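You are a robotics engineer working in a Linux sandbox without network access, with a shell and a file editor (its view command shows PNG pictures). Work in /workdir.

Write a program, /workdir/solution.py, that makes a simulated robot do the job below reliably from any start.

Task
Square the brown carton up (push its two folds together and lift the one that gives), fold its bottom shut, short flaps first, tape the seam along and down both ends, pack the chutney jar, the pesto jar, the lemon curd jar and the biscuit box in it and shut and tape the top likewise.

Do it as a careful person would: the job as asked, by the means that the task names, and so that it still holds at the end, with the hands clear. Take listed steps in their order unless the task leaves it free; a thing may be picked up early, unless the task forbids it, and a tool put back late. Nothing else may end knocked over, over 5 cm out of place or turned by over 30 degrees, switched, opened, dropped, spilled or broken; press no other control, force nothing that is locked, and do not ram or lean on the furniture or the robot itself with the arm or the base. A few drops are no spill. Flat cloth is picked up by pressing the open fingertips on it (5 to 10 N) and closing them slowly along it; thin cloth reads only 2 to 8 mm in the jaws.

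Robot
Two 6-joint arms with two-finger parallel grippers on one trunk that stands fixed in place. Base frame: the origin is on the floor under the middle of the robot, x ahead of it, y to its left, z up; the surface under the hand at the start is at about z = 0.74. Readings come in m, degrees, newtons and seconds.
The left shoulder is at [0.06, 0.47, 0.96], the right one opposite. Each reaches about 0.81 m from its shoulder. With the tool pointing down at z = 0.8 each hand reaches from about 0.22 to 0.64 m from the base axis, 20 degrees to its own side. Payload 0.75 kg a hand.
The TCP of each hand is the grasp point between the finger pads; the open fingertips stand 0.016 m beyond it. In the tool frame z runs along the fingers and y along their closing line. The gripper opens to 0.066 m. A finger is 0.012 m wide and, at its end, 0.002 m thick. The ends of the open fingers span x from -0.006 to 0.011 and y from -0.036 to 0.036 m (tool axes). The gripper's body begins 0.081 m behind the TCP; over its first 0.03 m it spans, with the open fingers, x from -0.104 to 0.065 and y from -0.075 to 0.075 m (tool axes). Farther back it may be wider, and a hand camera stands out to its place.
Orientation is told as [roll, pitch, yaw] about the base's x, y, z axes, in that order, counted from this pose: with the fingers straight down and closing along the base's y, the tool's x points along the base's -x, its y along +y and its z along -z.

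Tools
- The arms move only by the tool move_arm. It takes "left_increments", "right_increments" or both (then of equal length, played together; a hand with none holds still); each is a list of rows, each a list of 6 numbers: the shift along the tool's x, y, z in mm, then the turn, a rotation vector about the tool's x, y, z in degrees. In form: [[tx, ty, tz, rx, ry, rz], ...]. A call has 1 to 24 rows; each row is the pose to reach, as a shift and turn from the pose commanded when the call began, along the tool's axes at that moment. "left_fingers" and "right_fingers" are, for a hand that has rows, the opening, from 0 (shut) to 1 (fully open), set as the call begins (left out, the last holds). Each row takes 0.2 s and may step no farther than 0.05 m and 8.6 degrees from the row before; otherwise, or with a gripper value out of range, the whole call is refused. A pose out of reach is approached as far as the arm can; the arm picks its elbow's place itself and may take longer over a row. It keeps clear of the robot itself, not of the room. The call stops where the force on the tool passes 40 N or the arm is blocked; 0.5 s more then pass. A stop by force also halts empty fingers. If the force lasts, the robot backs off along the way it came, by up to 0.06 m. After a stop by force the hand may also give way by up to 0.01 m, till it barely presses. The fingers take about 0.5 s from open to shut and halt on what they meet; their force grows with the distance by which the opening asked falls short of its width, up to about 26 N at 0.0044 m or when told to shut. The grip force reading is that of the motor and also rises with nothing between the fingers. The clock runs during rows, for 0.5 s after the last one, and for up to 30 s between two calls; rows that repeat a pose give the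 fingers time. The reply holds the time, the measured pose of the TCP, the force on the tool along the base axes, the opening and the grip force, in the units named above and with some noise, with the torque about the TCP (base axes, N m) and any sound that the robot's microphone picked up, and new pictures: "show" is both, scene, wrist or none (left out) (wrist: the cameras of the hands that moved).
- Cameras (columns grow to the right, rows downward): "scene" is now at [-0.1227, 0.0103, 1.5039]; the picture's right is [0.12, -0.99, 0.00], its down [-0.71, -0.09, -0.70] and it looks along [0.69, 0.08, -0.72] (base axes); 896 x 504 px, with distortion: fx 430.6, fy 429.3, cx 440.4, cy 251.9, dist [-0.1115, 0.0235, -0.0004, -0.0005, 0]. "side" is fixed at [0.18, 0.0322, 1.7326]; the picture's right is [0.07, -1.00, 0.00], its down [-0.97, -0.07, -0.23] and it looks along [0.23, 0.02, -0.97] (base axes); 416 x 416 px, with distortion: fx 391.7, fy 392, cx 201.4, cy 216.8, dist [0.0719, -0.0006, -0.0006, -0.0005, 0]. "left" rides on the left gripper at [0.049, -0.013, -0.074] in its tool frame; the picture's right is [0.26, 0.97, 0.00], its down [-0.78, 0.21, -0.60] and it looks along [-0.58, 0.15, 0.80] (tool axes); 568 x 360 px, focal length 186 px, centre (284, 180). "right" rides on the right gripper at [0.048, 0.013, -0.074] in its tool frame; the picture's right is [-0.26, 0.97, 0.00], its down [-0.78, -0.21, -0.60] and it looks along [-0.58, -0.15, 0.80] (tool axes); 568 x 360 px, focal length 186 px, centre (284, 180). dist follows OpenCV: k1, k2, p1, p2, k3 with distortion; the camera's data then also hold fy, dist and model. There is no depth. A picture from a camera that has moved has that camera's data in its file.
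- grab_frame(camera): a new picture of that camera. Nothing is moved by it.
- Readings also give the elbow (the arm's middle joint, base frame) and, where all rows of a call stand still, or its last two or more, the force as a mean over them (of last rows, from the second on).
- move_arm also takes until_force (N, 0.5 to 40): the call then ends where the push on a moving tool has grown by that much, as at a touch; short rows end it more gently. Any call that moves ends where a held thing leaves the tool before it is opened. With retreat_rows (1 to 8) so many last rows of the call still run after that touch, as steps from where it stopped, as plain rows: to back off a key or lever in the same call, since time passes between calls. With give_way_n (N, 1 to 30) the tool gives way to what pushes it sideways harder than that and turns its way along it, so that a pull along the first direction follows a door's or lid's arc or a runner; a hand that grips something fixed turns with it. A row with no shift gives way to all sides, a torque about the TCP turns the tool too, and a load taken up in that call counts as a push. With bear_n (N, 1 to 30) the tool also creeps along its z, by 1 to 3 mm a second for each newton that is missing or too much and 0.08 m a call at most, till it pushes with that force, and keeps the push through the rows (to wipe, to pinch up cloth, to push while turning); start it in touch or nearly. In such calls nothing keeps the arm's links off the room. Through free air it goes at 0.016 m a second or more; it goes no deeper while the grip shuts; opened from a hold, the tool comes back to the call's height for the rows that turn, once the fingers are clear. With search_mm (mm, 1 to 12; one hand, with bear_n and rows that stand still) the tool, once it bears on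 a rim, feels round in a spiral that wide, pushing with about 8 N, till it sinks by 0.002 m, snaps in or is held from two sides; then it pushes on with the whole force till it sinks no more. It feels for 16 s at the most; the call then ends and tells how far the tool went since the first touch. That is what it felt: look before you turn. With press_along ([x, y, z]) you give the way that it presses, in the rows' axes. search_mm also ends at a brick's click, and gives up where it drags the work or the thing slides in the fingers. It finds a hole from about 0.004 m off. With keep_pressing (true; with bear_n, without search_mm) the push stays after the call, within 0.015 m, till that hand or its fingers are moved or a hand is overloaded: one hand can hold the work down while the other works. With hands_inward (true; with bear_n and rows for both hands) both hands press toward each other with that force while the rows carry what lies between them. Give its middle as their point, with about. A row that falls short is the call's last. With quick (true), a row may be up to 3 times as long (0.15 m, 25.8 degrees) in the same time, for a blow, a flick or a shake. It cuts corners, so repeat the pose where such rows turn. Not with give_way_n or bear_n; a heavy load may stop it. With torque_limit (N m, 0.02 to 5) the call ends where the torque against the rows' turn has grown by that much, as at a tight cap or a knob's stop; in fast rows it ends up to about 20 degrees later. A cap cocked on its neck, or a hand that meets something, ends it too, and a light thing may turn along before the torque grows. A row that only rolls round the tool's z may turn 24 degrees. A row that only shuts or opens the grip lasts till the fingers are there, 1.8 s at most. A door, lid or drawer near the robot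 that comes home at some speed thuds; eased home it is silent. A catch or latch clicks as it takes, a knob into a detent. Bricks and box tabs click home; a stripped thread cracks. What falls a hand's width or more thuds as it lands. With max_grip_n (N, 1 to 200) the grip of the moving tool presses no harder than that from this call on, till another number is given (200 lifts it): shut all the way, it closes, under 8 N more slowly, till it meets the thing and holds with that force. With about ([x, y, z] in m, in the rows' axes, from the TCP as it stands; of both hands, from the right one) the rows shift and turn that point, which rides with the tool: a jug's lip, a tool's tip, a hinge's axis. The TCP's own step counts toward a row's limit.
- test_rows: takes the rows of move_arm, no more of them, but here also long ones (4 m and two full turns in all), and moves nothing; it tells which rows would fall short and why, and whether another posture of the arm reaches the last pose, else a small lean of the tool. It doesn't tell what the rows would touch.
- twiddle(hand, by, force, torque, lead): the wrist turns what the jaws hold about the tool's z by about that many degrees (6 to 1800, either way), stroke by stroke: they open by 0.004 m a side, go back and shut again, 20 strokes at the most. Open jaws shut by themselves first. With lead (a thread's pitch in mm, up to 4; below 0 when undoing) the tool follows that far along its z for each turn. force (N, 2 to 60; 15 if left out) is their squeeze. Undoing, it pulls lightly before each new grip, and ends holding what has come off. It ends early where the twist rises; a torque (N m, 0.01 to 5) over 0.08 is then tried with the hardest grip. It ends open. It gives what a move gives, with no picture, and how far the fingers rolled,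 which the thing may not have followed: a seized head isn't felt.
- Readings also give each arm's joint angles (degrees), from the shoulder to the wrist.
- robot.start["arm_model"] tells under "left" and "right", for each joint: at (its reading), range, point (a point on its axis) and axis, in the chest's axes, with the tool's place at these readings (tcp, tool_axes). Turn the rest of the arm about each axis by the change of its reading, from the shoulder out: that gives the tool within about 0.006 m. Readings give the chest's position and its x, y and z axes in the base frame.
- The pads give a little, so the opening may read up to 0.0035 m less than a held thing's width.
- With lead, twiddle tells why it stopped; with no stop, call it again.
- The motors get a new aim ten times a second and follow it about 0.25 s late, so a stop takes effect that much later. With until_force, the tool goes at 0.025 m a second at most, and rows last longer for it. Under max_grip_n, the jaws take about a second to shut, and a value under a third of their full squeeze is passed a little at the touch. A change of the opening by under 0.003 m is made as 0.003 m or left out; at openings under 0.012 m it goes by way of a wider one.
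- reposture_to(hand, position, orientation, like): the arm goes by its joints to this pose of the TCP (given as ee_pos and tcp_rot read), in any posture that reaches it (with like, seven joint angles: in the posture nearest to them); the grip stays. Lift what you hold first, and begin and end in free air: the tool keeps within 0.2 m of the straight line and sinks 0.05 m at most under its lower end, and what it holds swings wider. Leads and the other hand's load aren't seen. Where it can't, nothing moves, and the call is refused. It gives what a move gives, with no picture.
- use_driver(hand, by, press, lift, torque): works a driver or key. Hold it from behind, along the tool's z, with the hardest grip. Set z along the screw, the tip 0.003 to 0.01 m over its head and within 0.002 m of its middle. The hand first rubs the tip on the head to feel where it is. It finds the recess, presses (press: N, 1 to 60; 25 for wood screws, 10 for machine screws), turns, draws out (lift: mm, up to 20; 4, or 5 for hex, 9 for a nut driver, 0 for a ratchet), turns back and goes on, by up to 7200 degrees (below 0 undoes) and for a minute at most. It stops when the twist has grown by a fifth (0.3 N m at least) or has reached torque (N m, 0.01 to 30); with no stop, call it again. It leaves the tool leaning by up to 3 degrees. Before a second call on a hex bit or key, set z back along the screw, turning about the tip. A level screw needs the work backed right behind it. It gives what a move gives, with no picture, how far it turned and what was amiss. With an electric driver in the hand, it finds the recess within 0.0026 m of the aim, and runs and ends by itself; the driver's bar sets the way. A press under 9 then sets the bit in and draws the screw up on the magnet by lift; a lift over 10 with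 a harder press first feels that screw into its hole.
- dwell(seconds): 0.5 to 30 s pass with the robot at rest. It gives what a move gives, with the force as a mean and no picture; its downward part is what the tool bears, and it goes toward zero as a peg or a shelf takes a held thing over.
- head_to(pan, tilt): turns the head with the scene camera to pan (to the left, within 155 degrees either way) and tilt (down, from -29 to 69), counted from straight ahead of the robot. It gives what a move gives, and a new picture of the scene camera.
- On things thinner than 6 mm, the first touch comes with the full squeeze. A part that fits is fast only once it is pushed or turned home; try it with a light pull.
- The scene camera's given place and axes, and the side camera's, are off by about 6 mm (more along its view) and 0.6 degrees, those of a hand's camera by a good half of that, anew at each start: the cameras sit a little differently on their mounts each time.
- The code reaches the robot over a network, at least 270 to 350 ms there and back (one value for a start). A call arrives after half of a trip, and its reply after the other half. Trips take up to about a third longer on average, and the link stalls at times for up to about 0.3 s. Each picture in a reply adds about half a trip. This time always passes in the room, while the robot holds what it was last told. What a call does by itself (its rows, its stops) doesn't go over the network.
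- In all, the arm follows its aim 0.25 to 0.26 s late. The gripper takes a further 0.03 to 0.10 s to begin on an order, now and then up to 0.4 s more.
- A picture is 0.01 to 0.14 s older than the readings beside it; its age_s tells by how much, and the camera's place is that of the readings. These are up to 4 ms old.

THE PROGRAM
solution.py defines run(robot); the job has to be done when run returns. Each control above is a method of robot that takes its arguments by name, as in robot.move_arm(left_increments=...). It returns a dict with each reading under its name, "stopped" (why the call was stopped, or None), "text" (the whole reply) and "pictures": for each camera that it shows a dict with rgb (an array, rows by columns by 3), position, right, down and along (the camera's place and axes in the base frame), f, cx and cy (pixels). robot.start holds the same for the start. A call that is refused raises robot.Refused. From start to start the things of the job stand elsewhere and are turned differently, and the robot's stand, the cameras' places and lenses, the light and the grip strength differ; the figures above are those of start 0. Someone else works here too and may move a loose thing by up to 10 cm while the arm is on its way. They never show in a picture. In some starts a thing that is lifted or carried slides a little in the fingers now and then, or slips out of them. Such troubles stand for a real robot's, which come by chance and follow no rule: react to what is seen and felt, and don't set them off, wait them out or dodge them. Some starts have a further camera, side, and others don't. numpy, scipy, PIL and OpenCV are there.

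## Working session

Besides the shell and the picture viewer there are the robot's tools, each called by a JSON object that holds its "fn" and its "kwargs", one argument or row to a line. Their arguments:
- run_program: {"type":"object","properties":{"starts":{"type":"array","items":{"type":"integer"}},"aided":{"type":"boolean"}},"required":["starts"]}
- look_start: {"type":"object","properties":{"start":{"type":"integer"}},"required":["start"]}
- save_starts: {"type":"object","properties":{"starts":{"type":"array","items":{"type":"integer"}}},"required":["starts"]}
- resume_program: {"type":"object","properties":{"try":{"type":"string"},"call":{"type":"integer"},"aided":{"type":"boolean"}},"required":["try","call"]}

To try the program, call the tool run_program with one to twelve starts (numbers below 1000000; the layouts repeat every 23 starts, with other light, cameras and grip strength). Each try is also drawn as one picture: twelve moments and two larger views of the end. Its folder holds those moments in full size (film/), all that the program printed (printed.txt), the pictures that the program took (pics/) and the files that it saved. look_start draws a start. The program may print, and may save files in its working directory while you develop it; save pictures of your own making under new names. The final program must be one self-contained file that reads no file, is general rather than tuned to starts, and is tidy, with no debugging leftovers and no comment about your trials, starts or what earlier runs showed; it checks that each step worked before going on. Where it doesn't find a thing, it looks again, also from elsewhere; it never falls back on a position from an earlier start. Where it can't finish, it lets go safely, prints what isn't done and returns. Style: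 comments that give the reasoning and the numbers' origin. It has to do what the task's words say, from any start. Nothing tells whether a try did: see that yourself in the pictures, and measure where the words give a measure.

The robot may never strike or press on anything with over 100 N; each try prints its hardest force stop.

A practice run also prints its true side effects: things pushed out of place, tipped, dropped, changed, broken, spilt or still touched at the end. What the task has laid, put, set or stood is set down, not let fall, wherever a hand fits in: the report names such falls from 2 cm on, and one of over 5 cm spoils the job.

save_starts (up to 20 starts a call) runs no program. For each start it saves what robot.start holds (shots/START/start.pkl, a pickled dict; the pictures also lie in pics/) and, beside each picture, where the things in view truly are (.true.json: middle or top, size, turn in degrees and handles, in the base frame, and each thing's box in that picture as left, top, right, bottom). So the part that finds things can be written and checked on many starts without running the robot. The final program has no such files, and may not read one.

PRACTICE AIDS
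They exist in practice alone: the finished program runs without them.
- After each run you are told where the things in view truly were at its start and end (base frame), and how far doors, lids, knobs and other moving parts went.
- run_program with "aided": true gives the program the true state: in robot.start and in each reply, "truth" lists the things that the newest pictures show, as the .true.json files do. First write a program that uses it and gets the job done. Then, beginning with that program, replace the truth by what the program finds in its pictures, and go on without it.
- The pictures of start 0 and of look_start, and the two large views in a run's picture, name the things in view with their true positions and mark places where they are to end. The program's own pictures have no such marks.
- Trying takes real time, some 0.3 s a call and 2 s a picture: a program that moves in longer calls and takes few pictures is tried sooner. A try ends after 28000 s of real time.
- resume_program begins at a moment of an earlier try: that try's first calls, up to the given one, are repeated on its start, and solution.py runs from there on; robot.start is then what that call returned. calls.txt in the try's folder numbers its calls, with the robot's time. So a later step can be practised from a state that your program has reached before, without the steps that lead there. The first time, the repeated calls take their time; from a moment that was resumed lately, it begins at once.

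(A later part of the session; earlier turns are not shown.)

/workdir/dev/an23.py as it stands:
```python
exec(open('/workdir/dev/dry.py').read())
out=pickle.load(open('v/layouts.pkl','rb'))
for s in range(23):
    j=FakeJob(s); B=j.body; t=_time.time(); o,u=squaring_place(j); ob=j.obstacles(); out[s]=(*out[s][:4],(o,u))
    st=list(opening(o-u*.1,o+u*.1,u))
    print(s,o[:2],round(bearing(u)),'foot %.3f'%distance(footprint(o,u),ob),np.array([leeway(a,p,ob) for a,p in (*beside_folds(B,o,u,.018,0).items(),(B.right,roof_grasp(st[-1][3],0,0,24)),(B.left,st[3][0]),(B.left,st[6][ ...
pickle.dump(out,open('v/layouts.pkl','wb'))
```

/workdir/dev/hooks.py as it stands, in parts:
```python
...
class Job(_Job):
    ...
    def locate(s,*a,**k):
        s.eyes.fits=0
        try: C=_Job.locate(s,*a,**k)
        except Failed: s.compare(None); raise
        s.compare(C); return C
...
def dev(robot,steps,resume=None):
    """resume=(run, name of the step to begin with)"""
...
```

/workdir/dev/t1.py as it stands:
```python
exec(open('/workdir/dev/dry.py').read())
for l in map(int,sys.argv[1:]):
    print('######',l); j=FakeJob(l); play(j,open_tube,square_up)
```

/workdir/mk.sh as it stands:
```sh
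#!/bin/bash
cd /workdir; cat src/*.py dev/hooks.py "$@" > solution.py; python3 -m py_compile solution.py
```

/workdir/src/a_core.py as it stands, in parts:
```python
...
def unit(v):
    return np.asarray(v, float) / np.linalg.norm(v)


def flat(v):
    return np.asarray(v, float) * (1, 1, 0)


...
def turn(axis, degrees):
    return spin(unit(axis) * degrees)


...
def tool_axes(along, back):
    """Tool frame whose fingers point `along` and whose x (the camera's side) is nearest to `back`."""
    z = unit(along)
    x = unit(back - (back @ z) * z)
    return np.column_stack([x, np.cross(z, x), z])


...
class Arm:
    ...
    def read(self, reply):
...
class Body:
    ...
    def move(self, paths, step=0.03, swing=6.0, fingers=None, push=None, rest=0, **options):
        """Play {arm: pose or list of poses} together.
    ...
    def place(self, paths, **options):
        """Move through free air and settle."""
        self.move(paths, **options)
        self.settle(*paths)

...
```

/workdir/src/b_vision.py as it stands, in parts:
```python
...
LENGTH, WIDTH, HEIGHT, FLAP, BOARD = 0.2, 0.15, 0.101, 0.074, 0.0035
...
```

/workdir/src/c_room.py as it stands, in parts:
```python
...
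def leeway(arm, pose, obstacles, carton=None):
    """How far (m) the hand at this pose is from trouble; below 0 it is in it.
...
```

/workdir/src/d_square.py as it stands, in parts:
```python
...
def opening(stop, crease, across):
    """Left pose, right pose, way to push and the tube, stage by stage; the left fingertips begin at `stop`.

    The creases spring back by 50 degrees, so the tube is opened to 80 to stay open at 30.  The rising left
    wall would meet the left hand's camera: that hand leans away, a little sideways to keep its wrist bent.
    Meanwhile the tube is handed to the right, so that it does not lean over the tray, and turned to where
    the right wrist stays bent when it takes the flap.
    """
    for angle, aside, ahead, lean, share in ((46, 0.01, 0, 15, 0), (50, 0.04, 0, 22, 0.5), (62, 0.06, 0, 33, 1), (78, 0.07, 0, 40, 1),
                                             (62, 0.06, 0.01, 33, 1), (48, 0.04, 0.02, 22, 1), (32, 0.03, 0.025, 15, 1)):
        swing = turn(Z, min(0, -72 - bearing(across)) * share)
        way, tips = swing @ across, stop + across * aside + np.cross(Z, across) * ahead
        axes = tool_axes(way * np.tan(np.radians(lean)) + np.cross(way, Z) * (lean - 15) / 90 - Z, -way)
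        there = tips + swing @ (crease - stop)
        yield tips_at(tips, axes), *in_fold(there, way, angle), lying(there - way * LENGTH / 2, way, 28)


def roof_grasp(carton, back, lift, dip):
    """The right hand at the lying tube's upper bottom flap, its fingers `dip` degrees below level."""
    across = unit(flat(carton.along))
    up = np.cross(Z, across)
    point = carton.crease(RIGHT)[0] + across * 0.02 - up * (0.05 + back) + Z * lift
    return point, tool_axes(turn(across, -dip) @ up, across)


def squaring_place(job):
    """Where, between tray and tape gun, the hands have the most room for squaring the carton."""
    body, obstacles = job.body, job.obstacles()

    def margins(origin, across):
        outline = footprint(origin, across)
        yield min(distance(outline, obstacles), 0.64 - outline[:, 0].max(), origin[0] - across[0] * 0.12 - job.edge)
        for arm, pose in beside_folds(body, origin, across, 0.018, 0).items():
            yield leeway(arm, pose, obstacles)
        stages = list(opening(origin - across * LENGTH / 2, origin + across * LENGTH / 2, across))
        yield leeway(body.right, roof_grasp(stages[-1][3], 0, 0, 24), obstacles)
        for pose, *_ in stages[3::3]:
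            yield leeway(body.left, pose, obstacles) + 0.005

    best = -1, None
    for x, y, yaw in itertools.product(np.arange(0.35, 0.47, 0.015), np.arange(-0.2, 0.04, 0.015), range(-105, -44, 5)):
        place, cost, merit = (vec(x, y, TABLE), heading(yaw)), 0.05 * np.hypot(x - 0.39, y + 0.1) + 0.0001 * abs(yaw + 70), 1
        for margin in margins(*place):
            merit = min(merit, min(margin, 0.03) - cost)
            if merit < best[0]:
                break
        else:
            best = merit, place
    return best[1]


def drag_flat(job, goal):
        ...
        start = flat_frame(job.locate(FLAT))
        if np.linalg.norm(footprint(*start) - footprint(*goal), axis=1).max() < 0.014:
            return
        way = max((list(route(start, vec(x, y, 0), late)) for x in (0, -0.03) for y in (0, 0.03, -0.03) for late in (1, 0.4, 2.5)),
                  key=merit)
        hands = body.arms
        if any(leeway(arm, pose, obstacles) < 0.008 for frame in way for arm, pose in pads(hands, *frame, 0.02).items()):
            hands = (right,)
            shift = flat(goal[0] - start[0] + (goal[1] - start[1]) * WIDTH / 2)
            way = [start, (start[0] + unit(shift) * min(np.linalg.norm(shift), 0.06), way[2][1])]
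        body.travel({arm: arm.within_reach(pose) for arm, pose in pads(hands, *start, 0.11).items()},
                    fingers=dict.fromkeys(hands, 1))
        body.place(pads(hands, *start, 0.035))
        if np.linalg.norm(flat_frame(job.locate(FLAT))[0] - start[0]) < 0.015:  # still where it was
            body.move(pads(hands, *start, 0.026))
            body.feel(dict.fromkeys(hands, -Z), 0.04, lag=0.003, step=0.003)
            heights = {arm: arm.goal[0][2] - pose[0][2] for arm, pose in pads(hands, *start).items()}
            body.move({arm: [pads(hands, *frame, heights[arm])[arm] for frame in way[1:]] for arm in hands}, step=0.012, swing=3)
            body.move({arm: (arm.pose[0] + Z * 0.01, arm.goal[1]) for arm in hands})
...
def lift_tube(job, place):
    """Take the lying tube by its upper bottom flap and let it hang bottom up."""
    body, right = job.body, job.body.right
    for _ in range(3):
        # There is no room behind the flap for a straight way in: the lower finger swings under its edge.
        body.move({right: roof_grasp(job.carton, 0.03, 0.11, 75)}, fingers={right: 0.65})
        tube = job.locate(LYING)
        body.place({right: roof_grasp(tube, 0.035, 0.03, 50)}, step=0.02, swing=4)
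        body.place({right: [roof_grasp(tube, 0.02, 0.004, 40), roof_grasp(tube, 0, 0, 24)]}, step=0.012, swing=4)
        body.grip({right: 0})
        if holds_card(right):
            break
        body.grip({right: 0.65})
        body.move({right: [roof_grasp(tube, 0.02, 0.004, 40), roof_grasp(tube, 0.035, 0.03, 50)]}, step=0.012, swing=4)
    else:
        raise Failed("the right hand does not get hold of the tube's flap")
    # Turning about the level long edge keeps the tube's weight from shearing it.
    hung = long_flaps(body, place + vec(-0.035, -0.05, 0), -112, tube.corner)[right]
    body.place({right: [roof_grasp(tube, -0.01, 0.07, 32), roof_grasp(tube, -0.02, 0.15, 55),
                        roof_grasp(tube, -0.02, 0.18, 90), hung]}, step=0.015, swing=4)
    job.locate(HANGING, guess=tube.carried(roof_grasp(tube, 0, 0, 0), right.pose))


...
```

```bash
cd /workdir && python3 - <<'EOF'
p='/workdir/src/d_square.py'; s=open(p).read()
s=s.replace("(62, 0.06, 0.01, 33, 1), (48, 0.04, 0.02, 22, 1), (32, 0.03, 0.025, 15, 1)):","(62, 0.06, 0.01, 33, 1), (48, 0.055, 0.02, 22, 1), (32, 0.055, 0.025, 15, 1)):")
s=s.replace('''        yield leeway(body.right, roof_grasp(stages[-1][3], 0, 0, 24), obstacles)
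''','''        for stage in ROOF_WAY[-2:]:
            yield leeway(body.right, roof_grasp(stages[-1][3], *stage), obstacles) + 0.005
''')
s=s.replace('''def squaring_place(job):''','''# There is no room behind the flap for a straight way in: the lower finger swings under its edge.
ROOF_WAY = (0.035, 0.03, 50), (0.02, 0.004, 40), (0, 0, 24)


def squaring_place(job):''')
s=s.replace('''        # There is no room behind the flap for a straight way in: the lower finger swings under its edge.
        body.move({right: roof_grasp(job.carton, 0.03, 0.11, 75)}, fingers={right: 0.65})
        tube = job.locate(LYING)
        body.place({right: roof_grasp(tube, 0.035, 0.03, 50)}, step=0.02, swing=4)
        body.place({right: [roof_grasp(tube, 0.02, 0.004, 40), roof_grasp(tube, 0, 0, 24)]}, step=0.012, swing=4)
''','''        body.move({right: roof_grasp(job.carton, 0.03, 0.11, 75)}, fingers={right: 0.65})
        tube = job.locate(LYING)
        way = [roof_grasp(tube, *stage) for stage in ROOF_WAY]
        body.place({right: way[0]}, step=0.02, swing=4)
        body.place({right: way[1:]}, step=0.012, swing=4)
''')
s=s.replace("body.move({right: [roof_grasp(tube, 0.02, 0.004, 40), roof_grasp(tube, 0.035, 0.03, 50)]}, step=0.012, swing=4)","body.move({right: way[1::-1]}, step=0.012, swing=4)")
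s=s.replace('''            shift = flat(goal[0] - start[0] + (goal[1] - start[1]) * WIDTH / 2)
            way = [start, (start[0] + unit(shift) * min(np.linalg.norm(shift), 0.06), way[2][1])]
''','''            way = way[:5]
''')
open(p,'w').write(s)
EOF
python3 dev/an23.py | awk '{printf "%s; ", $0} END {print ""}' | sed 's/  */ /g; s/0\./\./g'; python3 dev/t1.py 16 21 22 20 2>&1 | grep -v bend_sq | cut -c1-170
```

```text
0 [ .395 -.035] -70 foot .065 [.045 .034 .027 .044 .063] 2.4; 1 [ .38 -.08] -55 foot .025 [.02 .015 .018 .037 .053] 2.3; 2 [ .38 -.065] -55 foot .020 [.016 .017 .018 .019 .041] 2.3; 3 [ .365 -.125] -70 foot .017 [.03 .059 .017 .036 .026] 1.8; 4 [ .38 -.065] -60 foot .042 [.025 .023 .022 .037 .055] 2.7; 5 [ .38 -.065] -55 foot .026 [.02 .019 .018 .037 .06 ] 2.2; 6 [ .38 -.08] -70 foot .038 [.029 .023 .026 .037 .044] 2.3; 7 [ .395 -.08 ] -60 foot .012 [.041 .012 .026 .029 .044] 2.3; 8 [ .38 -.065] -60 foot .040 [.016 .017 .022 .025 .044] 2.7; 9 [ .38 -.11] -60 foot .023 [.016 .02 .022 .019 .034] 1.8; 10 [ .35 -.125] -70 foot .013 [.009 .046 .007 .016 .032] 1.8; 11 [ .365 -.14 ] -60 foot .013 [.014 .012 .005 .037 .019] 1.5; 12 [ .395 -.08 ] -70 foot .084 [.034 .028 .027 .044 .042] 2.1; 13 [ .38 -.095] -55 foot .046 [.017 .017 .018 .033 .044] 2.3; 14 [ .38 -.08] -55 foot .015 [.02 .016 .018 .029 .044] 2.3; 15 [ .38 -.065] -60 foot .013 [.016 .013 .022 .019 .042] 2.4; 16 [ .38 -.05] -55 foot .003 [.018 .008 .018 .008 .024] 2.3; 17 [ .38 -.065] -55 foot .023 [.02 .018 .018 .037 .052] 2.7; 18 [ .395 -.095] -70 foot .034 [.041 .047 .027 .043 .033] 2.2; 19 [ .365 -.065] -70 foot .015 [.02 .015 .018 .031 .044] 2.2; 20 [ .35 -.08] -70 foot .046 [.014 .017 .008 .018 .044] 2.4; 21 [ .425 -.065] -95 foot .018 [ .015 .008 -.002 .016 .008] 2.7; 22 [ .365 -.08 ] -50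 foot .005 [.008 .001 .005 .008 .028] 2.1; 
###### 16
drag_flat:131 l   55   64   35    0   71    0 (417 -49 775) room 6 q5 71 step 3 rad 0.58 
drag_flat:136 l   59   49   72    0   50    0 (351 -9 750) room 5 q5 50 step 5 rad 0.52 
pop_open:174 l   51   43   95   56   25  -66 (346 -1 738) room 27 q5 23 step 12 rad 0.45  obst 0.004
pop_open:174 l   49   45   95   78   27  -86 (351 -9 738) room 25 q5 25 step 7 rad 0.45  obst 0.001 table 0.016
pop_open:174 l   50   43   94   56   25  -67 (354 5 738) room 26 q5 25 step 7 rad 0.45  obst -0.002 table 0.020
== open_tube done t 116
lift_tube:228 r   50    0  150 -105   21   42 (324 -267 833) room 28 q5 18 step 27 rad 0.21 
lift_tube:229 r   54   28  152 -145   66   90 (361 -255 809) room 25 q5 26 step 16 rad 0.19  plat -0.001
lift_tube:239 r   46    2  103   -0   76  -22 (310 -213 969) room 25 q5 21 step 26 rad 0.20  plat 0.016
== square_up done t 175
###### 21
pop_open:169 r    4   33  124   73   44 -146 (404 -305 742) room 29 q5 44 step 0 rad 0.33  obst 0.006 table 0.015
== open_tube done t 66
lift_tube:229 r   69   29  141 -102   64   79 (347 -252 809) room 36 q5 42 step 9 rad 0.25  plat -0.012
lift_tube:239 r   46    2  103    0   76  -22 (310 -213 969) room 37 q5 45 step 11 rad 0.25  plat 0.001
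== square_up done t 124
###### 22
drag_flat:136 l   62   52   64    0   54    0 (333 -42 750) room 4 q5 54 step 4 rad 0.54 
pop_open:174 l   54   45   90   52   24  -59 (334 -28 738) room 24 q5 24 step 8 rad 0.46  obst 0.007 table 0.020
== open_tube done t 134
lift_tube:228 r   49   -6  158 -112   21   48 (303 -299 833) room 20 q5 17 step 31 rad 0.17 
lift_tube:229 r   53   29  159 -147   73   95 (341 -287 809) room 17 q5 27 step 17 rad 0.15  plat -0.012
lift_tube:239 r   46    2  103   -0   76  -22 (310 -213 969) room 18 q5 19 step 29 rad 0.16  plat -0.004
== square_up done t 193
###### 20
== open_tube done t 83
lift_tube:228 r   48   -4  156 -113   20   48 (312 -295 833) room 22 q5 16 step 32 rad 0.18 
lift_tube:229 r   51   29  158 -148   71   94 (349 -283 809) room 19 q5 26 step 16 rad 0.16  plat -0.008
lift_tube:239 r   46    2  103   -0   76  -22 (310 -213 969) room 20 q5 18 step 29 rad 0.17  plat 0.004
== square_up done t 142
```

```bash
cd /workdir && python3 - <<'EOF'
p='/workdir/src/d_square.py'; s=open(p).read()
s=s.replace("(48, 0.055, 0.02, 22, 1), (32, 0.055, 0.025, 15, 1)):","(48, 0.05, 0.02, 22, 1), (32, 0.04, 0.025, 15, 1)):")
s=s.replace('''    """The right hand at the lying tube's upper bottom flap, its fingers `dip` degrees below level."""
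''','''    """The right hand at the lying tube's upper bottom flap, its fingers `dip` degrees below level.

    Dipped like the forearm, by about 50 degrees, they swerve to the right to keep the wrist bent.
    """
''')
s=s.replace("    return point, tool_axes(turn(across, -dip) @ up, across)\n","    return point, turn(Z, np.interp(dip, (24, 45), (0, -12))) @ tool_axes(turn(across, -dip) @ up, across)\n")
s=s.replace("yield leeway(body.right, roof_grasp(stages[-1][3], *stage), obstacles) + 0.005","yield leeway(body.right, roof_grasp(stages[-1][3], *stage), obstacles) + 0.01")
open(p,'w').write(s)
EOF
python3 dev/an23.py >/dev/null; python3 dev/t1.py 16 21 22 20 2>&1 | grep -E "lift|FAIL" | cut -c1-170
cat > dev/x.py <<'EOF'
def run(robot):
    dev(robot,[get_ready,open_tube,square_up])
EOF
./mk.sh dev/x.py
```

```text
lift_tube:232 r   58   28  151 -140   65   90 (353 -243 809) room 27 q5 33 step 12 rad 0.20  plat -0.008
lift_tube:242 r   46    2  103    0   76  -22 (310 -213 969) room 27 q5 31 step 15 rad 0.20  plat 0.007
lift_tube:232 r   70   30  138 -100   63   77 (349 -238 809) room 40 q5 49 step 6 rad 0.27  plat -0.009
lift_tube:242 r   46    2  103    0   76  -22 (310 -213 969) room 40 q5 53 step 7 rad 0.27  plat 0.002
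lift_tube:231 r   60   -2  154  -86   31   42 (294 -289 833) room 24 q5 29 step 18 rad 0.19 
lift_tube:232 r   58   29  159 -142   72   95 (331 -275 809) room 19 q5 34 step 13 rad 0.16  plat -0.021
lift_tube:242 r   46    2  103   -0   76  -22 (310 -213 969) room 19 q5 31 step 16 rad 0.16  plat -0.014
lift_tube:231 r   58   -0  151  -87   30   41 (307 -283 833) room 27 q5 28 step 18 rad 0.20 
lift_tube:232 r   55   28  156 -144   70   93 (344 -269 809) room 22 q5 33 step 13 rad 0.17  plat -0.012
lift_tube:242 r   46    2  103   -0   76  -22 (310 -213 969) room 22 q5 30 step 16 rad 0.18  plat -0.001
```

{"fn": "run_program", "kwargs": {
  "starts": [0,5,11,16,21,22],
  "aided": true
}}

```text
start 0: the program ran to its end; ended at 310 s after 173 calls; force stops 0; side effects: none; picture: runs/099_start0/film.png
truly, at the start (base frame, m): brown carton middle [0.358, 0.006, 0.742], turned -72.0 degrees; chutney jar middle [0.684, 0.192, 0.778], turned 73.0 degrees; brown carton inside top [0.316, -0.008, 0.818], turned -72.0 degrees; pesto jar middle [0.605, 0.204, 0.778], turned 82.0 degrees; lemon curd jar middle [0.526, 0.217, 0.778], turned 91.0 degrees; biscuit box middle [0.447, 0.229, 0.774], turned 81.0 degrees; brown carton back bottom flap middle [0.319, -0.164, 0.751], turned to 0.0 degrees (shut 90.0, open 0.0); brown carton back wall middle [0.404, -0.137, 0.751], turned to 178.0 degrees (shut 90.0, open 0.0); brown carton front bottom flap middle [0.274, -0.021, 0.742], turned to 0.0 degrees (shut 90.0, open 0.0); brown carton left bottom flap middle [0.27, 0.004, 0.748], turned to 0.0 degrees (shut 90.0, open 0.0); brown carton left wall middle [0.351, 0.03, 0.748], turned to 2.0 degrees (shut 90.0, open 0.0); brown carton back top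 flap middle [0.488, -0.11, 0.751], turned to 0.0 degrees (shut 90.0, open 0.0); brown carton front top flap middle [0.443, 0.033, 0.742], turned to 0.0 degrees (shut 90.0, open 0.0); brown carton left top flap middle [0.432, 0.055, 0.748], turned to 0.0 degrees (shut 90.0, open 0.0); pantry tray middle [0.558, 0.212, 0.746], turned 81.0 degrees
truly, at the end (base frame, m): brown carton middle [0.39, -0.004, 0.866], turned 159.0 degrees; chutney jar middle [0.684, 0.192, 0.778], turned 73.0 degrees; brown carton inside top [0.362, -0.075, 0.911], turned 159.0 degrees; pesto jar middle [0.605, 0.204, 0.778], turned 82.0 degrees; lemon curd jar middle [0.526, 0.217, 0.778], turned 91.0 degrees; biscuit box middle [0.447, 0.229, 0.774], turned 81.0 degrees; brown carton back bottom flap middle [0.312, -0.137, 0.955], turned to -0.7 degrees (shut 90.0, open 0.0); brown carton right bottom flap middle [0.257, -0.032, 0.951], turned to -0.0 degrees (shut 90.0, open 0.0); brown carton back wall middle [0.312, -0.136, 0.866], turned to 99.3 degrees (shut 90.0, open 0.0); brown carton left bottom flap middle [0.447, -0.108, 0.951], turned to -1.2 degrees (shut 90.0, open 0.0); brown carton front bottom flap middle [0.391, -0.001, 0.955], turned to -4.8 degrees (shut 90.0, open 0.0); brown carton right wall middle [0.257, -0.033, 0.866], turned to 80.7 degrees (shut 90.0, open 0.0); brown carton left wall middle [0.446, -0.107, 0.866], turned to 80.7 degrees (shut 90.0, open 0.0); brown carton back top flap middle [0.312, -0.136, 0.778], turned to -0.2 degrees (shut 90.0, open 0.0); brown carton right top flap middle [0.258, -0.033, 0.782], turned to 1.4 degrees (shut 90.0, open 0.0); brown carton left top flap middle [0.447, -0.108, 0.782], turned to -1.0 degrees (shut 90.0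, open 0.0)
truly, parts that move: brown carton back bottom flap turns from 90 (shut) to 0 (open) degrees: 0 at the start, -10.1 to 0 on the way, -0.7 at the end; brown carton back wall turns from 90 (shut) to 0 (open) degrees: 178 at the start, 45 to 178 on the way, 99.3 at the end; brown carton front bottom flap turns from 90 (shut) to 0 (open) degrees: 0 at the start, -34.4 to 2 on the way, -4.8 at the end; brown carton left bottom flap turns from 90 (shut) to 0 (open) degrees: 0 at the start, -2 to 0 on the way, -1.2 at the end; brown carton left wall turns from 90 (shut) to 0 (open) degrees: 2 at the start, 2 to 135 on the way, 80.7 at the end; brown carton back top flap turns from 90 (shut) to 0 (open) degrees: 0 at the start, -0.2 to 0 on the way, -0.2 at the end; brown carton front top flap turns from 90 (shut) to 0 (open) degrees: 0 at the start, 0 to 1.9 on the way, 0.6 at the end; brown carton left top flap turns from 90 (shut) to 0 (open) degrees: 0 at the start, -1 to 0 on the way, -1 at the end

start 5: the program ran to its end; ended at 227 s after 129 calls; force stops 1, the hardest at 40 N; side effects: carton right is still touched; carton back is still touched; carton left is still touched; picture: runs/099_start5/film.png
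truly, at the start (base frame, m): brown carton middle [0.365, -0.046, 0.742], turned -101.0 degrees; chutney jar middle [0.648, 0.282, 0.778], turned 98.0 degrees; brown carton inside top [0.322, -0.037, 0.818], turned -101.0 degrees; pesto jar middle [0.571, 0.26, 0.778], turned 107.0 degrees; lemon curd jar middle [0.494, 0.237, 0.778], turned 116.0 degrees; biscuit box middle [0.418, 0.215, 0.774], turned 106.0 degrees; brown carton left bottom flap middle [0.287, -0.004, 0.748], turned to 0.0 degrees (shut 90.0, open 0.0); brown carton front bottom flap middle [0.278, -0.028, 0.742], turned to 0.0 degrees (shut 90.0, open 0.0); brown carton left wall middle [0.37, -0.021, 0.748], turned to 2.0 degrees (shut 90.0, open 0.0); brown carton back bottom flap middle [0.249, -0.175, 0.751], turned to 0.0 degrees (shut 90.0, open 0.0); brown carton back wall middle [0.336, -0.193, 0.751], turned to 178.0 degrees (shut 90.0, open 0.0); brown carton left top flap middle [0.454, -0.038, 0.748], turned to 0.0 degrees (shut 90.0, open 0.0); brown carton front top flap middle [0.452, -0.063, 0.742], turned to 0.0 degrees (shut 90.0, open 0.0); pantry tray middle [0.525, 0.246, 0.746], turned 106.0 degrees; brown carton back top flap middle [0.423, -0.21, 0.751], turned to 0.0 degrees (shut 90.0, open 0.0)
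truly, at the end (base frame, m): brown carton middle [0.369, -0.066, 0.746], turned -56.0 degrees; chutney jar middle [0.648, 0.282, 0.778], turned 98.0 degrees; brown carton inside top [0.33, -0.088, 0.823], turned -56.0 degrees; pesto jar middle [0.571, 0.26, 0.778], turned 107.0 degrees; lemon curd jar middle [0.494, 0.237, 0.778], turned 116.0 degrees; biscuit box middle [0.418, 0.215, 0.774], turned 106.0 degrees; brown carton left wall middle [0.344, -0.028, 0.796], turned to 39.9 degrees (shut 90.0, open 0.0); brown carton right wall middle [0.457, -0.196, 0.802], turned to 39.9 degrees (shut 90.0, open 0.0); brown carton left top flap middle [0.414, 0.02, 0.796], turned to 0.0 degrees (shut 90.0, open 0.0); brown carton back wall middle [0.431, -0.157, 0.851], turned to 140.1 degrees (shut 90.0, open 0.0); brown carton left bottom flap middle [0.273, -0.075, 0.796], turned to 0.0 degrees (shut 90.0, open 0.0); brown carton right top flap middle [0.527, -0.148, 0.801], turned to 0.0 degrees (shut 90.0, open 0.0); brown carton right bottom flap middle [0.386, -0.243, 0.801], turned to -0.0 degrees (shut 90.0, open 0.0); brown carton back top flap middle [0.505, -0.108, 0.851], turned to 0.0 degrees (shut 90.0, open 0.0); brown carton front top flap middle [0.443, -0.016, 0.746], turned to 0.0 degrees (shut 90.0, open 0.0); brown carton front bottom flap middle [0.296, -0.115, 0.746], turned to 0.0 degrees (shut 90.0, open 0.0)
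truly, parts that move: brown carton left bottom flap turns from 90 (shut) to 0 (open) degrees: 0 at the start, 0 to 0 on the way, 0 at the end; brown carton front bottom flap turns from 90 (shut) to 0 (open) degrees: 0 at the start, 0 to 0 on the way, 0 at the end; brown carton left wall turns from 90 (shut) to 0 (open) degrees: 2 at the start, 2 to 44.3 on the way, 39.9 at the end; brown carton back bottom flap turns from 90 (shut) to 0 (open) degrees: 0 at the start, 0 to 0 on the way, 0 at the end; brown carton back wall turns from 90 (shut) to 0 (open) degrees: 178 at the start, 135.7 to 178 on the way, 140.1 at the end; brown carton left top flap turns from 90 (shut) to 0 (open) degrees: 0 at the start, 0 to 0 on the way, 0 at the end; brown carton front top flap turns from 90 (shut) to 0 (open) degrees: 0 at the start, 0 to 0 on the way, 0 at the end; brown carton back top flap turns from 90 (shut) to 0 (open) degrees: 0 at the start, 0 to 0 on the way, 0 at the end

start 11: the program ran to its end; ended at 227 s after 159 calls; force stops 0; side effects: none; picture: runs/099_start11/film.png
truly, at the start (base frame, m): brown carton middle [0.383, -0.242, 0.742], turned -79.0 degrees; chutney jar middle [0.519, 0.029, 0.778], turned 49.0 degrees; brown carton inside top [0.339, -0.25, 0.818], turned -79.0 degrees; pesto jar middle [0.452, 0.073, 0.778], turned 58.0 degrees; lemon curd jar middle [0.385, 0.117, 0.778], turned 67.0 degrees; biscuit box middle [0.319, 0.161, 0.774], turned 57.0 degrees; brown carton left top flap middle [0.462, -0.202, 0.748], turned to 0.0 degrees (shut 90.0, open 0.0); brown carton left wall middle [0.378, -0.217, 0.748], turned to 2.0 degrees (shut 90.0, open 0.0); brown carton front top flap middle [0.47, -0.226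, 0.742], turned to 0.0 degrees (shut 90.0, open 0.0); pantry tray middle [0.412, 0.1, 0.746], turned 57.0 degrees; brown carton back top flap middle [0.498, -0.373, 0.751], turned to 0.0 degrees (shut 90.0, open 0.0); brown carton back wall middle [0.41, -0.389, 0.751], turned to 178.0 degrees (shut 90.0, open 0.0); brown carton left bottom flap middle [0.295, -0.233, 0.748], turned to 0.0 degrees (shut 90.0, open 0.0); brown carton front bottom flap middle [0.296, -0.258, 0.742], turned to 0.0 degrees (shut 90.0, open 0.0); brown carton back bottom flap middle [0.323, -0.406, 0.751], turned to 0.0 degrees (shut 90.0, open 0.0); leaflet middle [0.758, -0.175, 0.873], turned -90.0 degrees
truly, at the end (base frame, m): brown carton middle [0.4, -0.198, 0.742], turned -74.0 degrees; chutney jar middle [0.519, 0.029, 0.778], turned 49.0 degrees; brown carton inside top [0.357, -0.21, 0.818], turned -74.0 degrees; pesto jar middle [0.452, 0.073, 0.778], turned 58.0 degrees; lemon curd jar middle [0.385, 0.117, 0.778], turned 67.0 degrees; biscuit box middle [0.319, 0.161, 0.774], turned 57.0 degrees; brown carton left bottom flap middle [0.311, -0.197, 0.748], turned to 0.0 degrees (shut 90.0, open 0.0); yellow napkin middle [0.421, 0.449, 0.742], its own corners [[0.6, 0.273, 0.74], [0.601, 0.626, 0.74], [0.24, 0.623, 0.74], [0.24, 0.274, 0.74]], 100% lying open; brown carton front bottom flap middle [0.314, -0.222, 0.742], turned to 0.0 degrees (shut 90.0, open 0.0); brown carton back bottom flap middle [0.356, -0.367, 0.751], turned to 0.0 degrees (shut 90.0, open 0.0); brown carton left wall middle [0.393, -0.174, 0.748], turned to 2.0 degrees (shut 90.0, open 0.0); brown carton back wall middle [0.441, -0.342, 0.751], turned to 178.0 degrees (shut 90.0, open 0.0);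 brown carton left top flap middle [0.474, -0.15, 0.748], turned to 0.0 degrees (shut 90.0, open 0.0); brown carton front top flap middle [0.485, -0.173, 0.742], turned to 0.0 degrees (shut 90.0, open 0.0); brown carton back top flap middle [0.526, -0.318, 0.751], turned to 0.0 degrees (shut 90.0, open 0.0)
truly, parts that move: brown carton left top flap turns from 90 (shut) to 0 (open) degrees: 0 at the start, 0 to 0 on the way, 0 at the end; brown carton left wall turns from 90 (shut) to 0 (open) degrees: 2 at the start, 2 to 2 on the way, 2 at the end; brown carton front top flap turns from 90 (shut) to 0 (open) degrees: 0 at the start, 0 to 0 on the way, 0 at the end; brown carton back top flap turns from 90 (shut) to 0 (open) degrees: 0 at the start, 0 to 0 on the way, 0 at the end; brown carton back wall turns from 90 (shut) to 0 (open) degrees: 178 at the start, 178 to 178 on the way, 178 at the end; brown carton left bottom flap turns from 90 (shut) to 0 (open) degrees: 0 at the start, 0 to 0 on the way, 0 at the end; brown carton front bottom flap turns from 90 (shut) to 0 (open) degrees: 0 at the start, 0 to 0 on the way, 0 at the end; brown carton back bottom flap turns from 90 (shut) to 0 (open) degrees: 0 at the start, 0 to 0 on the way, 0 at the end

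start 16: the program ran to its end; ended at 36 s after 27 calls; force stops 0; side effects: none; picture: runs/099_start16/film.png
truly, at the start (base frame, m): chutney jar middle [0.663, 0.129, 0.778], turned 78.0 degrees; brown carton inside top [0.489, -0.097, 0.818], turned -125.0 degrees; pesto jar middle [0.583, 0.135, 0.778], turned 87.0 degrees; lemon curd jar middle [0.503, 0.141, 0.778], turned 96.0 degrees; biscuit box middle [0.423, 0.148, 0.774], turned 86.0 degrees; brown carton back bottom flap middle [0.367, -0.194, 0.751], turned to 0.0 degrees (shut 90.0, open 0.0); brown carton back wall middle [0.44, -0.245, 0.751], turned to 178.0 degrees (shut 90.0, open 0.0); brown carton front bottom flap middle [0.453, -0.071, 0.742], turned to 0.0 degrees (shut 90.0, open 0.0); brown carton left bottom flap middle [0.471, -0.053, 0.748], turned to 0.0 degrees (shut 90.0, open 0.0); brown carton back top flap middle [0.513, -0.296, 0.751], turned to 0.0 degrees (shut 90.0, open 0.0); brown carton left wall middle [0.54, -0.102, 0.748], turned to 2.0 degrees (shut 90.0, open 0.0); brown carton front top flap middle [0.599, -0.173, 0.742], turned to 0.0 degrees (shut 90.0, open 0.0); brown carton left top flap middle [0.61, -0.15, 0.748], turned to 0.0 degrees (shut 90.0, open 0.0); pantry tray middle [0.535, 0.139, 0.746], turned 86.0 degrees; red tape gun middle [0.487, -0.469, 0.769], turned 12.0 degrees
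truly, at the end (base frame, m): brown carton middle [0.494, -0.119, 0.742], turned -124.0 degrees; chutney jar middle [0.663, 0.129, 0.778], turned 78.0 degrees; brown carton inside top [0.457, -0.094, 0.818], turned -124.0 degrees; pesto jar middle [0.583, 0.135, 0.778], turned 87.0 degrees; lemon curd jar middle [0.503, 0.141, 0.778], turned 96.0 degrees; biscuit box middle [0.423, 0.148, 0.774], turned 86.0 degrees; brown carton back bottom flap middle [0.337, -0.193, 0.751], turned to 0.0 degrees (shut 90.0, open 0.0); brown carton back wall middle [0.41, -0.243, 0.751], turned to 178.0 degrees (shut 90.0, open 0.0); yellow napkin middle [0.521, 0.499, 0.742], its own corners [[0.7, 0.323, 0.74], [0.701, 0.676, 0.74], [0.34, 0.673, 0.74], [0.34, 0.324, 0.74]], 100% lying open; brown carton back top flap middle [0.484, -0.293, 0.751], turned to 0.0 degrees (shut 90.0, open 0.0); brown carton front bottom flap middle [0.421, -0.069, 0.742], turned to 0.0 degrees (shut 90.0, open 0.0); red tape gun middle [0.487, -0.469, 0.769], turned 12.0 degrees; brown carton left bottom flap middle [0.438, -0.05, 0.748], turned to 0.0 degrees (shut 90.0, open 0.0); brown carton left wall middle [0.508, -0.098, 0.748], turned to 2.0 degrees (shut 90.0, open 0.0); brown carton front top flap middle [0.568, -0.169, 0.742], turned to 0.0 degrees (shut 90.0, open 0.0)
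truly, parts that move: brown carton back bottom flap turns from 90 (shut) to 0 (open) degrees: 0 at the start, 0 to 0 on the way, 0 at the end; brown carton back wall turns from 90 (shut) to 0 (open) degrees: 178 at the start, 178 to 178 on the way, 178 at the end; brown carton front bottom flap turns from 90 (shut) to 0 (open) degrees: 0 at the start, 0 to 0 on the way, 0 at the end; brown carton left bottom flap turns from 90 (shut) to 0 (open) degrees: 0 at the start, 0 to 0 on the way, 0 at the end; brown carton back top flap turns from 90 (shut) to 0 (open) degrees: 0 at the start, 0 to 0 on the way, 0 at the end; brown carton left wall turns from 90 (shut) to 0 (open) degrees: 2 at the start, 2 to 2 on the way, 2 at the end; brown carton front top flap turns from 90 (shut) to 0 (open) degrees: 0 at the start, 0 to 0 on the way, 0 at the end; brown carton left top flap turns from 90 (shut) to 0 (open) degrees: 0 at the start, 0 to 0 on the way, 0 at the end

start 21: the program ran to its end; ended at 289 s after 160 calls; force stops 0; side effects: none; picture: runs/099_start21/film.png
truly, at the start (base frame, m): brown carton middle [0.404, -0.083, 0.742], turned -57.0 degrees; chutney jar middle [0.587, 0.192, 0.778], turned 78.0 degrees; brown carton inside top [0.366, -0.107, 0.818], turned -57.0 degrees; pesto jar middle [0.507, 0.197, 0.778], turned 87.0 degrees; lemon curd jar middle [0.427, 0.203, 0.778], turned 96.0 degrees; biscuit box middle [0.347, 0.208, 0.774], turned 86.0 degrees; brown carton left wall middle [0.39, -0.062, 0.748], turned to 2.0 degrees (shut 90.0, open 0.0); brown carton left bottom flap middle [0.319, -0.108, 0.748], turned to 0.0 degrees (shut 90.0, open 0.0); brown carton front bottom flap middle [0.329, -0.131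, 0.742], turned to 0.0 degrees (shut 90.0, open 0.0); brown carton left top flap middle [0.462, -0.017, 0.748], turned to 0.0 degrees (shut 90.0, open 0.0); brown carton front top flap middle [0.479, -0.036, 0.742], turned to 0.0 degrees (shut 90.0, open 0.0); brown carton back wall middle [0.485, -0.21, 0.751], turned to 178.0 degrees (shut 90.0, open 0.0); brown carton back bottom flap middle [0.41, -0.258, 0.751], turned to 0.0 degrees (shut 90.0, open 0.0); pantry tray middle [0.459, 0.201, 0.746], turned 86.0 degrees; brown carton back top flap middle [0.559, -0.162, 0.751], turned to 0.0 degrees (shut 90.0, open 0.0)
truly, at the end (base frame, m): brown carton middle [0.391, 0.002, 0.866], turned 160.0 degrees; chutney jar middle [0.587, 0.192, 0.778], turned 78.0 degrees; brown carton inside top [0.365, -0.07, 0.911], turned 160.0 degrees; pesto jar middle [0.507, 0.197, 0.778], turned 87.0 degrees; lemon curd jar middle [0.427, 0.203, 0.778], turned 96.0 degrees; biscuit box middle [0.347, 0.208, 0.774], turned 86.0 degrees; brown carton back bottom flap middle [0.32, -0.134, 0.955], turned to 0.3 degrees (shut 90.0, open 0.0); brown carton right bottom flap middle [0.26, -0.03, 0.951], turned to -0.6 degrees (shut 90.0, open 0.0); brown carton back wall middle [0.32, -0.134, 0.866], turned to 97.4 degrees (shut 90.0, open 0.0); brown carton left bottom flap middle [0.451, -0.101, 0.951], turned to 0.5 degrees (shut 90.0, open 0.0); brown carton front bottom flap middle [0.391, 0.003, 0.955], turned to -0.2 degrees (shut 90.0, open 0.0); brown carton right wall middle [0.26, -0.03, 0.866], turned to 82.6 degrees (shut 90.0, open 0.0); brown carton left wall middle [0.451, -0.102, 0.866], turned to 82.6 degrees (shut 90.0, open 0.0); brown carton back top flap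 middle [0.32, -0.135, 0.778], turned to -0.5 degrees (shut 90.0, open 0.0); brown carton right top flap middle [0.261, -0.031, 0.781], turned to 1.0 degrees (shut 90.0, open 0.0); brown carton left top flap middle [0.451, -0.102, 0.781], turned to -0.1 degrees (shut 90.0, open 0.0)
truly, parts that move: brown carton left wall turns from 90 (shut) to 0 (open) degrees: 2 at the start, 2 to 135 on the way, 82.6 at the end; brown carton left bottom flap turns from 90 (shut) to 0 (open) degrees: 0 at the start, 0 to 1.7 on the way, 0.5 at the end; brown carton front bottom flap turns from 90 (shut) to 0 (open) degrees: 0 at the start, -15.3 to 0.2 on the way, -0.2 at the end; brown carton left top flap turns from 90 (shut) to 0 (open) degrees: 0 at the start, -1.1 to 0 on the way, -0.1 at the end; brown carton front top flap turns from 90 (shut) to 0 (open) degrees: 0 at the start, -40.1 to 1.8 on the way, -7.6 at the end; brown carton back wall turns from 90 (shut) to 0 (open) degrees: 178 at the start, 45 to 178 on the way, 97.4 at the end; brown carton back bottom flap turns from 90 (shut) to 0 (open) degrees: 0 at the start, -11.7 to 0.3 on the way, 0.3 at the end; brown carton back top flap turns from 90 (shut) to 0 (open) degrees: 0 at the start, -0.5 to 0 on the way, -0.5 at the end

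start 22: the program crashed; ended at 227 s after 159 calls; force stops 0; side effects: none; picture: runs/099_start22/film.png
truly, at the start (base frame, m): chutney jar middle [0.396, 0.125, 0.778], turned -95.0 degrees; brown carton inside top [0.454, -0.12, 0.818], turned -115.0 degrees; pesto jar middle [0.476, 0.128, 0.778], turned -86.0 degrees; lemon curd jar middle [0.556, 0.132, 0.778], turned -77.0 degrees; biscuit box middle [0.636, 0.136, 0.774], turned -87.0 degrees; brown carton back bottom flap middle [0.349, -0.237, 0.751], turned to 0.0 degrees (shut 90.0, open 0.0); pantry tray middle [0.524, 0.131, 0.746], turned -87.0 degrees; brown carton front bottom flap middle [0.414, -0.102, 0.742], turned to 0.0 degrees (shut 90.0, open 0.0); brown carton left bottom flap middle [0.428, -0.08, 0.748], turned to 0.0 degrees (shut 90.0, open 0.0); brown carton back wall middle [0.43, -0.275, 0.751], turned to 178.0 degrees (shut 90.0, open 0.0); brown carton left wall middle [0.505, -0.117, 0.748], turned to 2.0 degrees (shut 90.0, open 0.0)
truly, at the end (base frame, m): chutney jar middle [0.396, 0.125, 0.778], turned -95.0 degrees; brown carton inside top [0.394, -0.103, 0.818], turned -115.0 degrees; pesto jar middle [0.476, 0.128, 0.778], turned -86.0 degrees; lemon curd jar middle [0.556, 0.132, 0.778], turned -77.0 degrees; biscuit box middle [0.636, 0.136, 0.774], turned -87.0 degrees; brown carton back bottom flap middle [0.292, -0.221, 0.751], turned to 0.4 degrees (shut 90.0, open 0.0); brown carton back wall middle [0.373, -0.258, 0.751], turned to 178.0 degrees (shut 90.0, open 0.0); yellow napkin middle [0.471, 0.499, 0.742], its own corners [[0.65, 0.323, 0.74], [0.651, 0.676, 0.74], [0.29, 0.673, 0.74], [0.29, 0.324, 0.74]], 100% lying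 open; brown carton back top flap middle [0.454, -0.295, 0.751], turned to 0.0 degrees (shut 90.0, open 0.0); brown carton front bottom flap middle [0.354, -0.085, 0.742], turned to 0.0 degrees (shut 90.0, open 0.0); brown carton left bottom flap middle [0.368, -0.063, 0.748], turned to 0.0 degrees (shut 90.0, open 0.0); brown carton left wall middle [0.445, -0.099, 0.748], turned to 2.0 degrees (shut 90.0, open 0.0); brown carton front top flap middle [0.516, -0.158, 0.742], turned to 0.0 degrees (shut 90.0, open 0.0); brown carton left top flap middle [0.523, -0.134, 0.748], turned to 0.0 degrees (shut 90.0, open 0.0); red tape gun middle [0.527, -0.46, 0.769], turned 7.0 degrees
truly, parts that move: brown carton back bottom flap turns from 90 (shut) to 0 (open) degrees: 0 at the start, 0 to 0.4 on the way, 0.4 at the end; brown carton front bottom flap turns from 90 (shut) to 0 (open) degrees: 0 at the start, 0 to 0 on the way, 0 at the end; brown carton left bottom flap turns from 90 (shut) to 0 (open) degrees: 0 at the start, 0 to 0 on the way, 0 at the end; brown carton back wall turns from 90 (shut) to 0 (open) degrees: 178 at the start, 178 to 178 on the way, 178 at the end; brown carton left wall turns from 90 (shut) to 0 (open) degrees: 2 at the start, 2 to 2 on the way, 2 at the end; brown carton back top flap turns from 90 (shut) to 0 (open) degrees: 0 at the start, 0 to 0 on the way, 0 at the end; brown carton front top flap turns from 90 (shut) to 0 (open) degrees: 0 at the start, 0 to 0 on the way, 0 at the end; brown carton left top flap turns from 90 (shut) to 0 (open) degrees: 0 at the start, 0 to 0 on the way, 0 at the end
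Traceback (most recent call last):
  File "solution.py", line 1342, in dev
    job.mark(name); step(job)
                    ~~~~^^^^^
  File "solution.py", line 1240, in get_ready
    drag_flat(job, squaring_place(job))
    ~~~~~~~~~^^^^^^^^^^^^^^^^^^^^^^^^^^
  File "solution.py", line 1078, in drag_flat
    raise Failed("the flat carton does not follow the hands")
<run_path>.Failed: the flat carton does not follow the hands

During handling of the above exception, another exception occurred:

Traceback (most recent call last):
  File "solution.py", line 1348, in run
    dev(robot,[get_ready,open_tube,square_up])
    ~~~^^^^^^^^^^^^^^^^^^^^^^^^^^^^^^^^^^^^^^^
  File "solution.py", line 1345, in dev
    log('FAILED',job.body.n,repr(e),*['%s:%d'%(f.name,f.lineno) for f in traceback.extract_tb(e.__traceback__)[1:]]); job.peek('failed')
                                                                                                                      ~~~~~~~~^^^^^^^^^^
  File "solution.py", line 1324, in peek
    if b.T: b.call('grab_frame',camera='scene'); log('#%d %s %s T %s'%(b.n,where(),tag,cstr(true_carton(b.T,None))))
                                                                                            ~~~~~~~~~~~^^^^^^^^^^
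  File "solution.py", line 1263, in true_carton
    c=T['brown carton']; new=c.get('at',0)
      ~^^^^^^^^^^^^^^^^
KeyError: 'brown carton'
```

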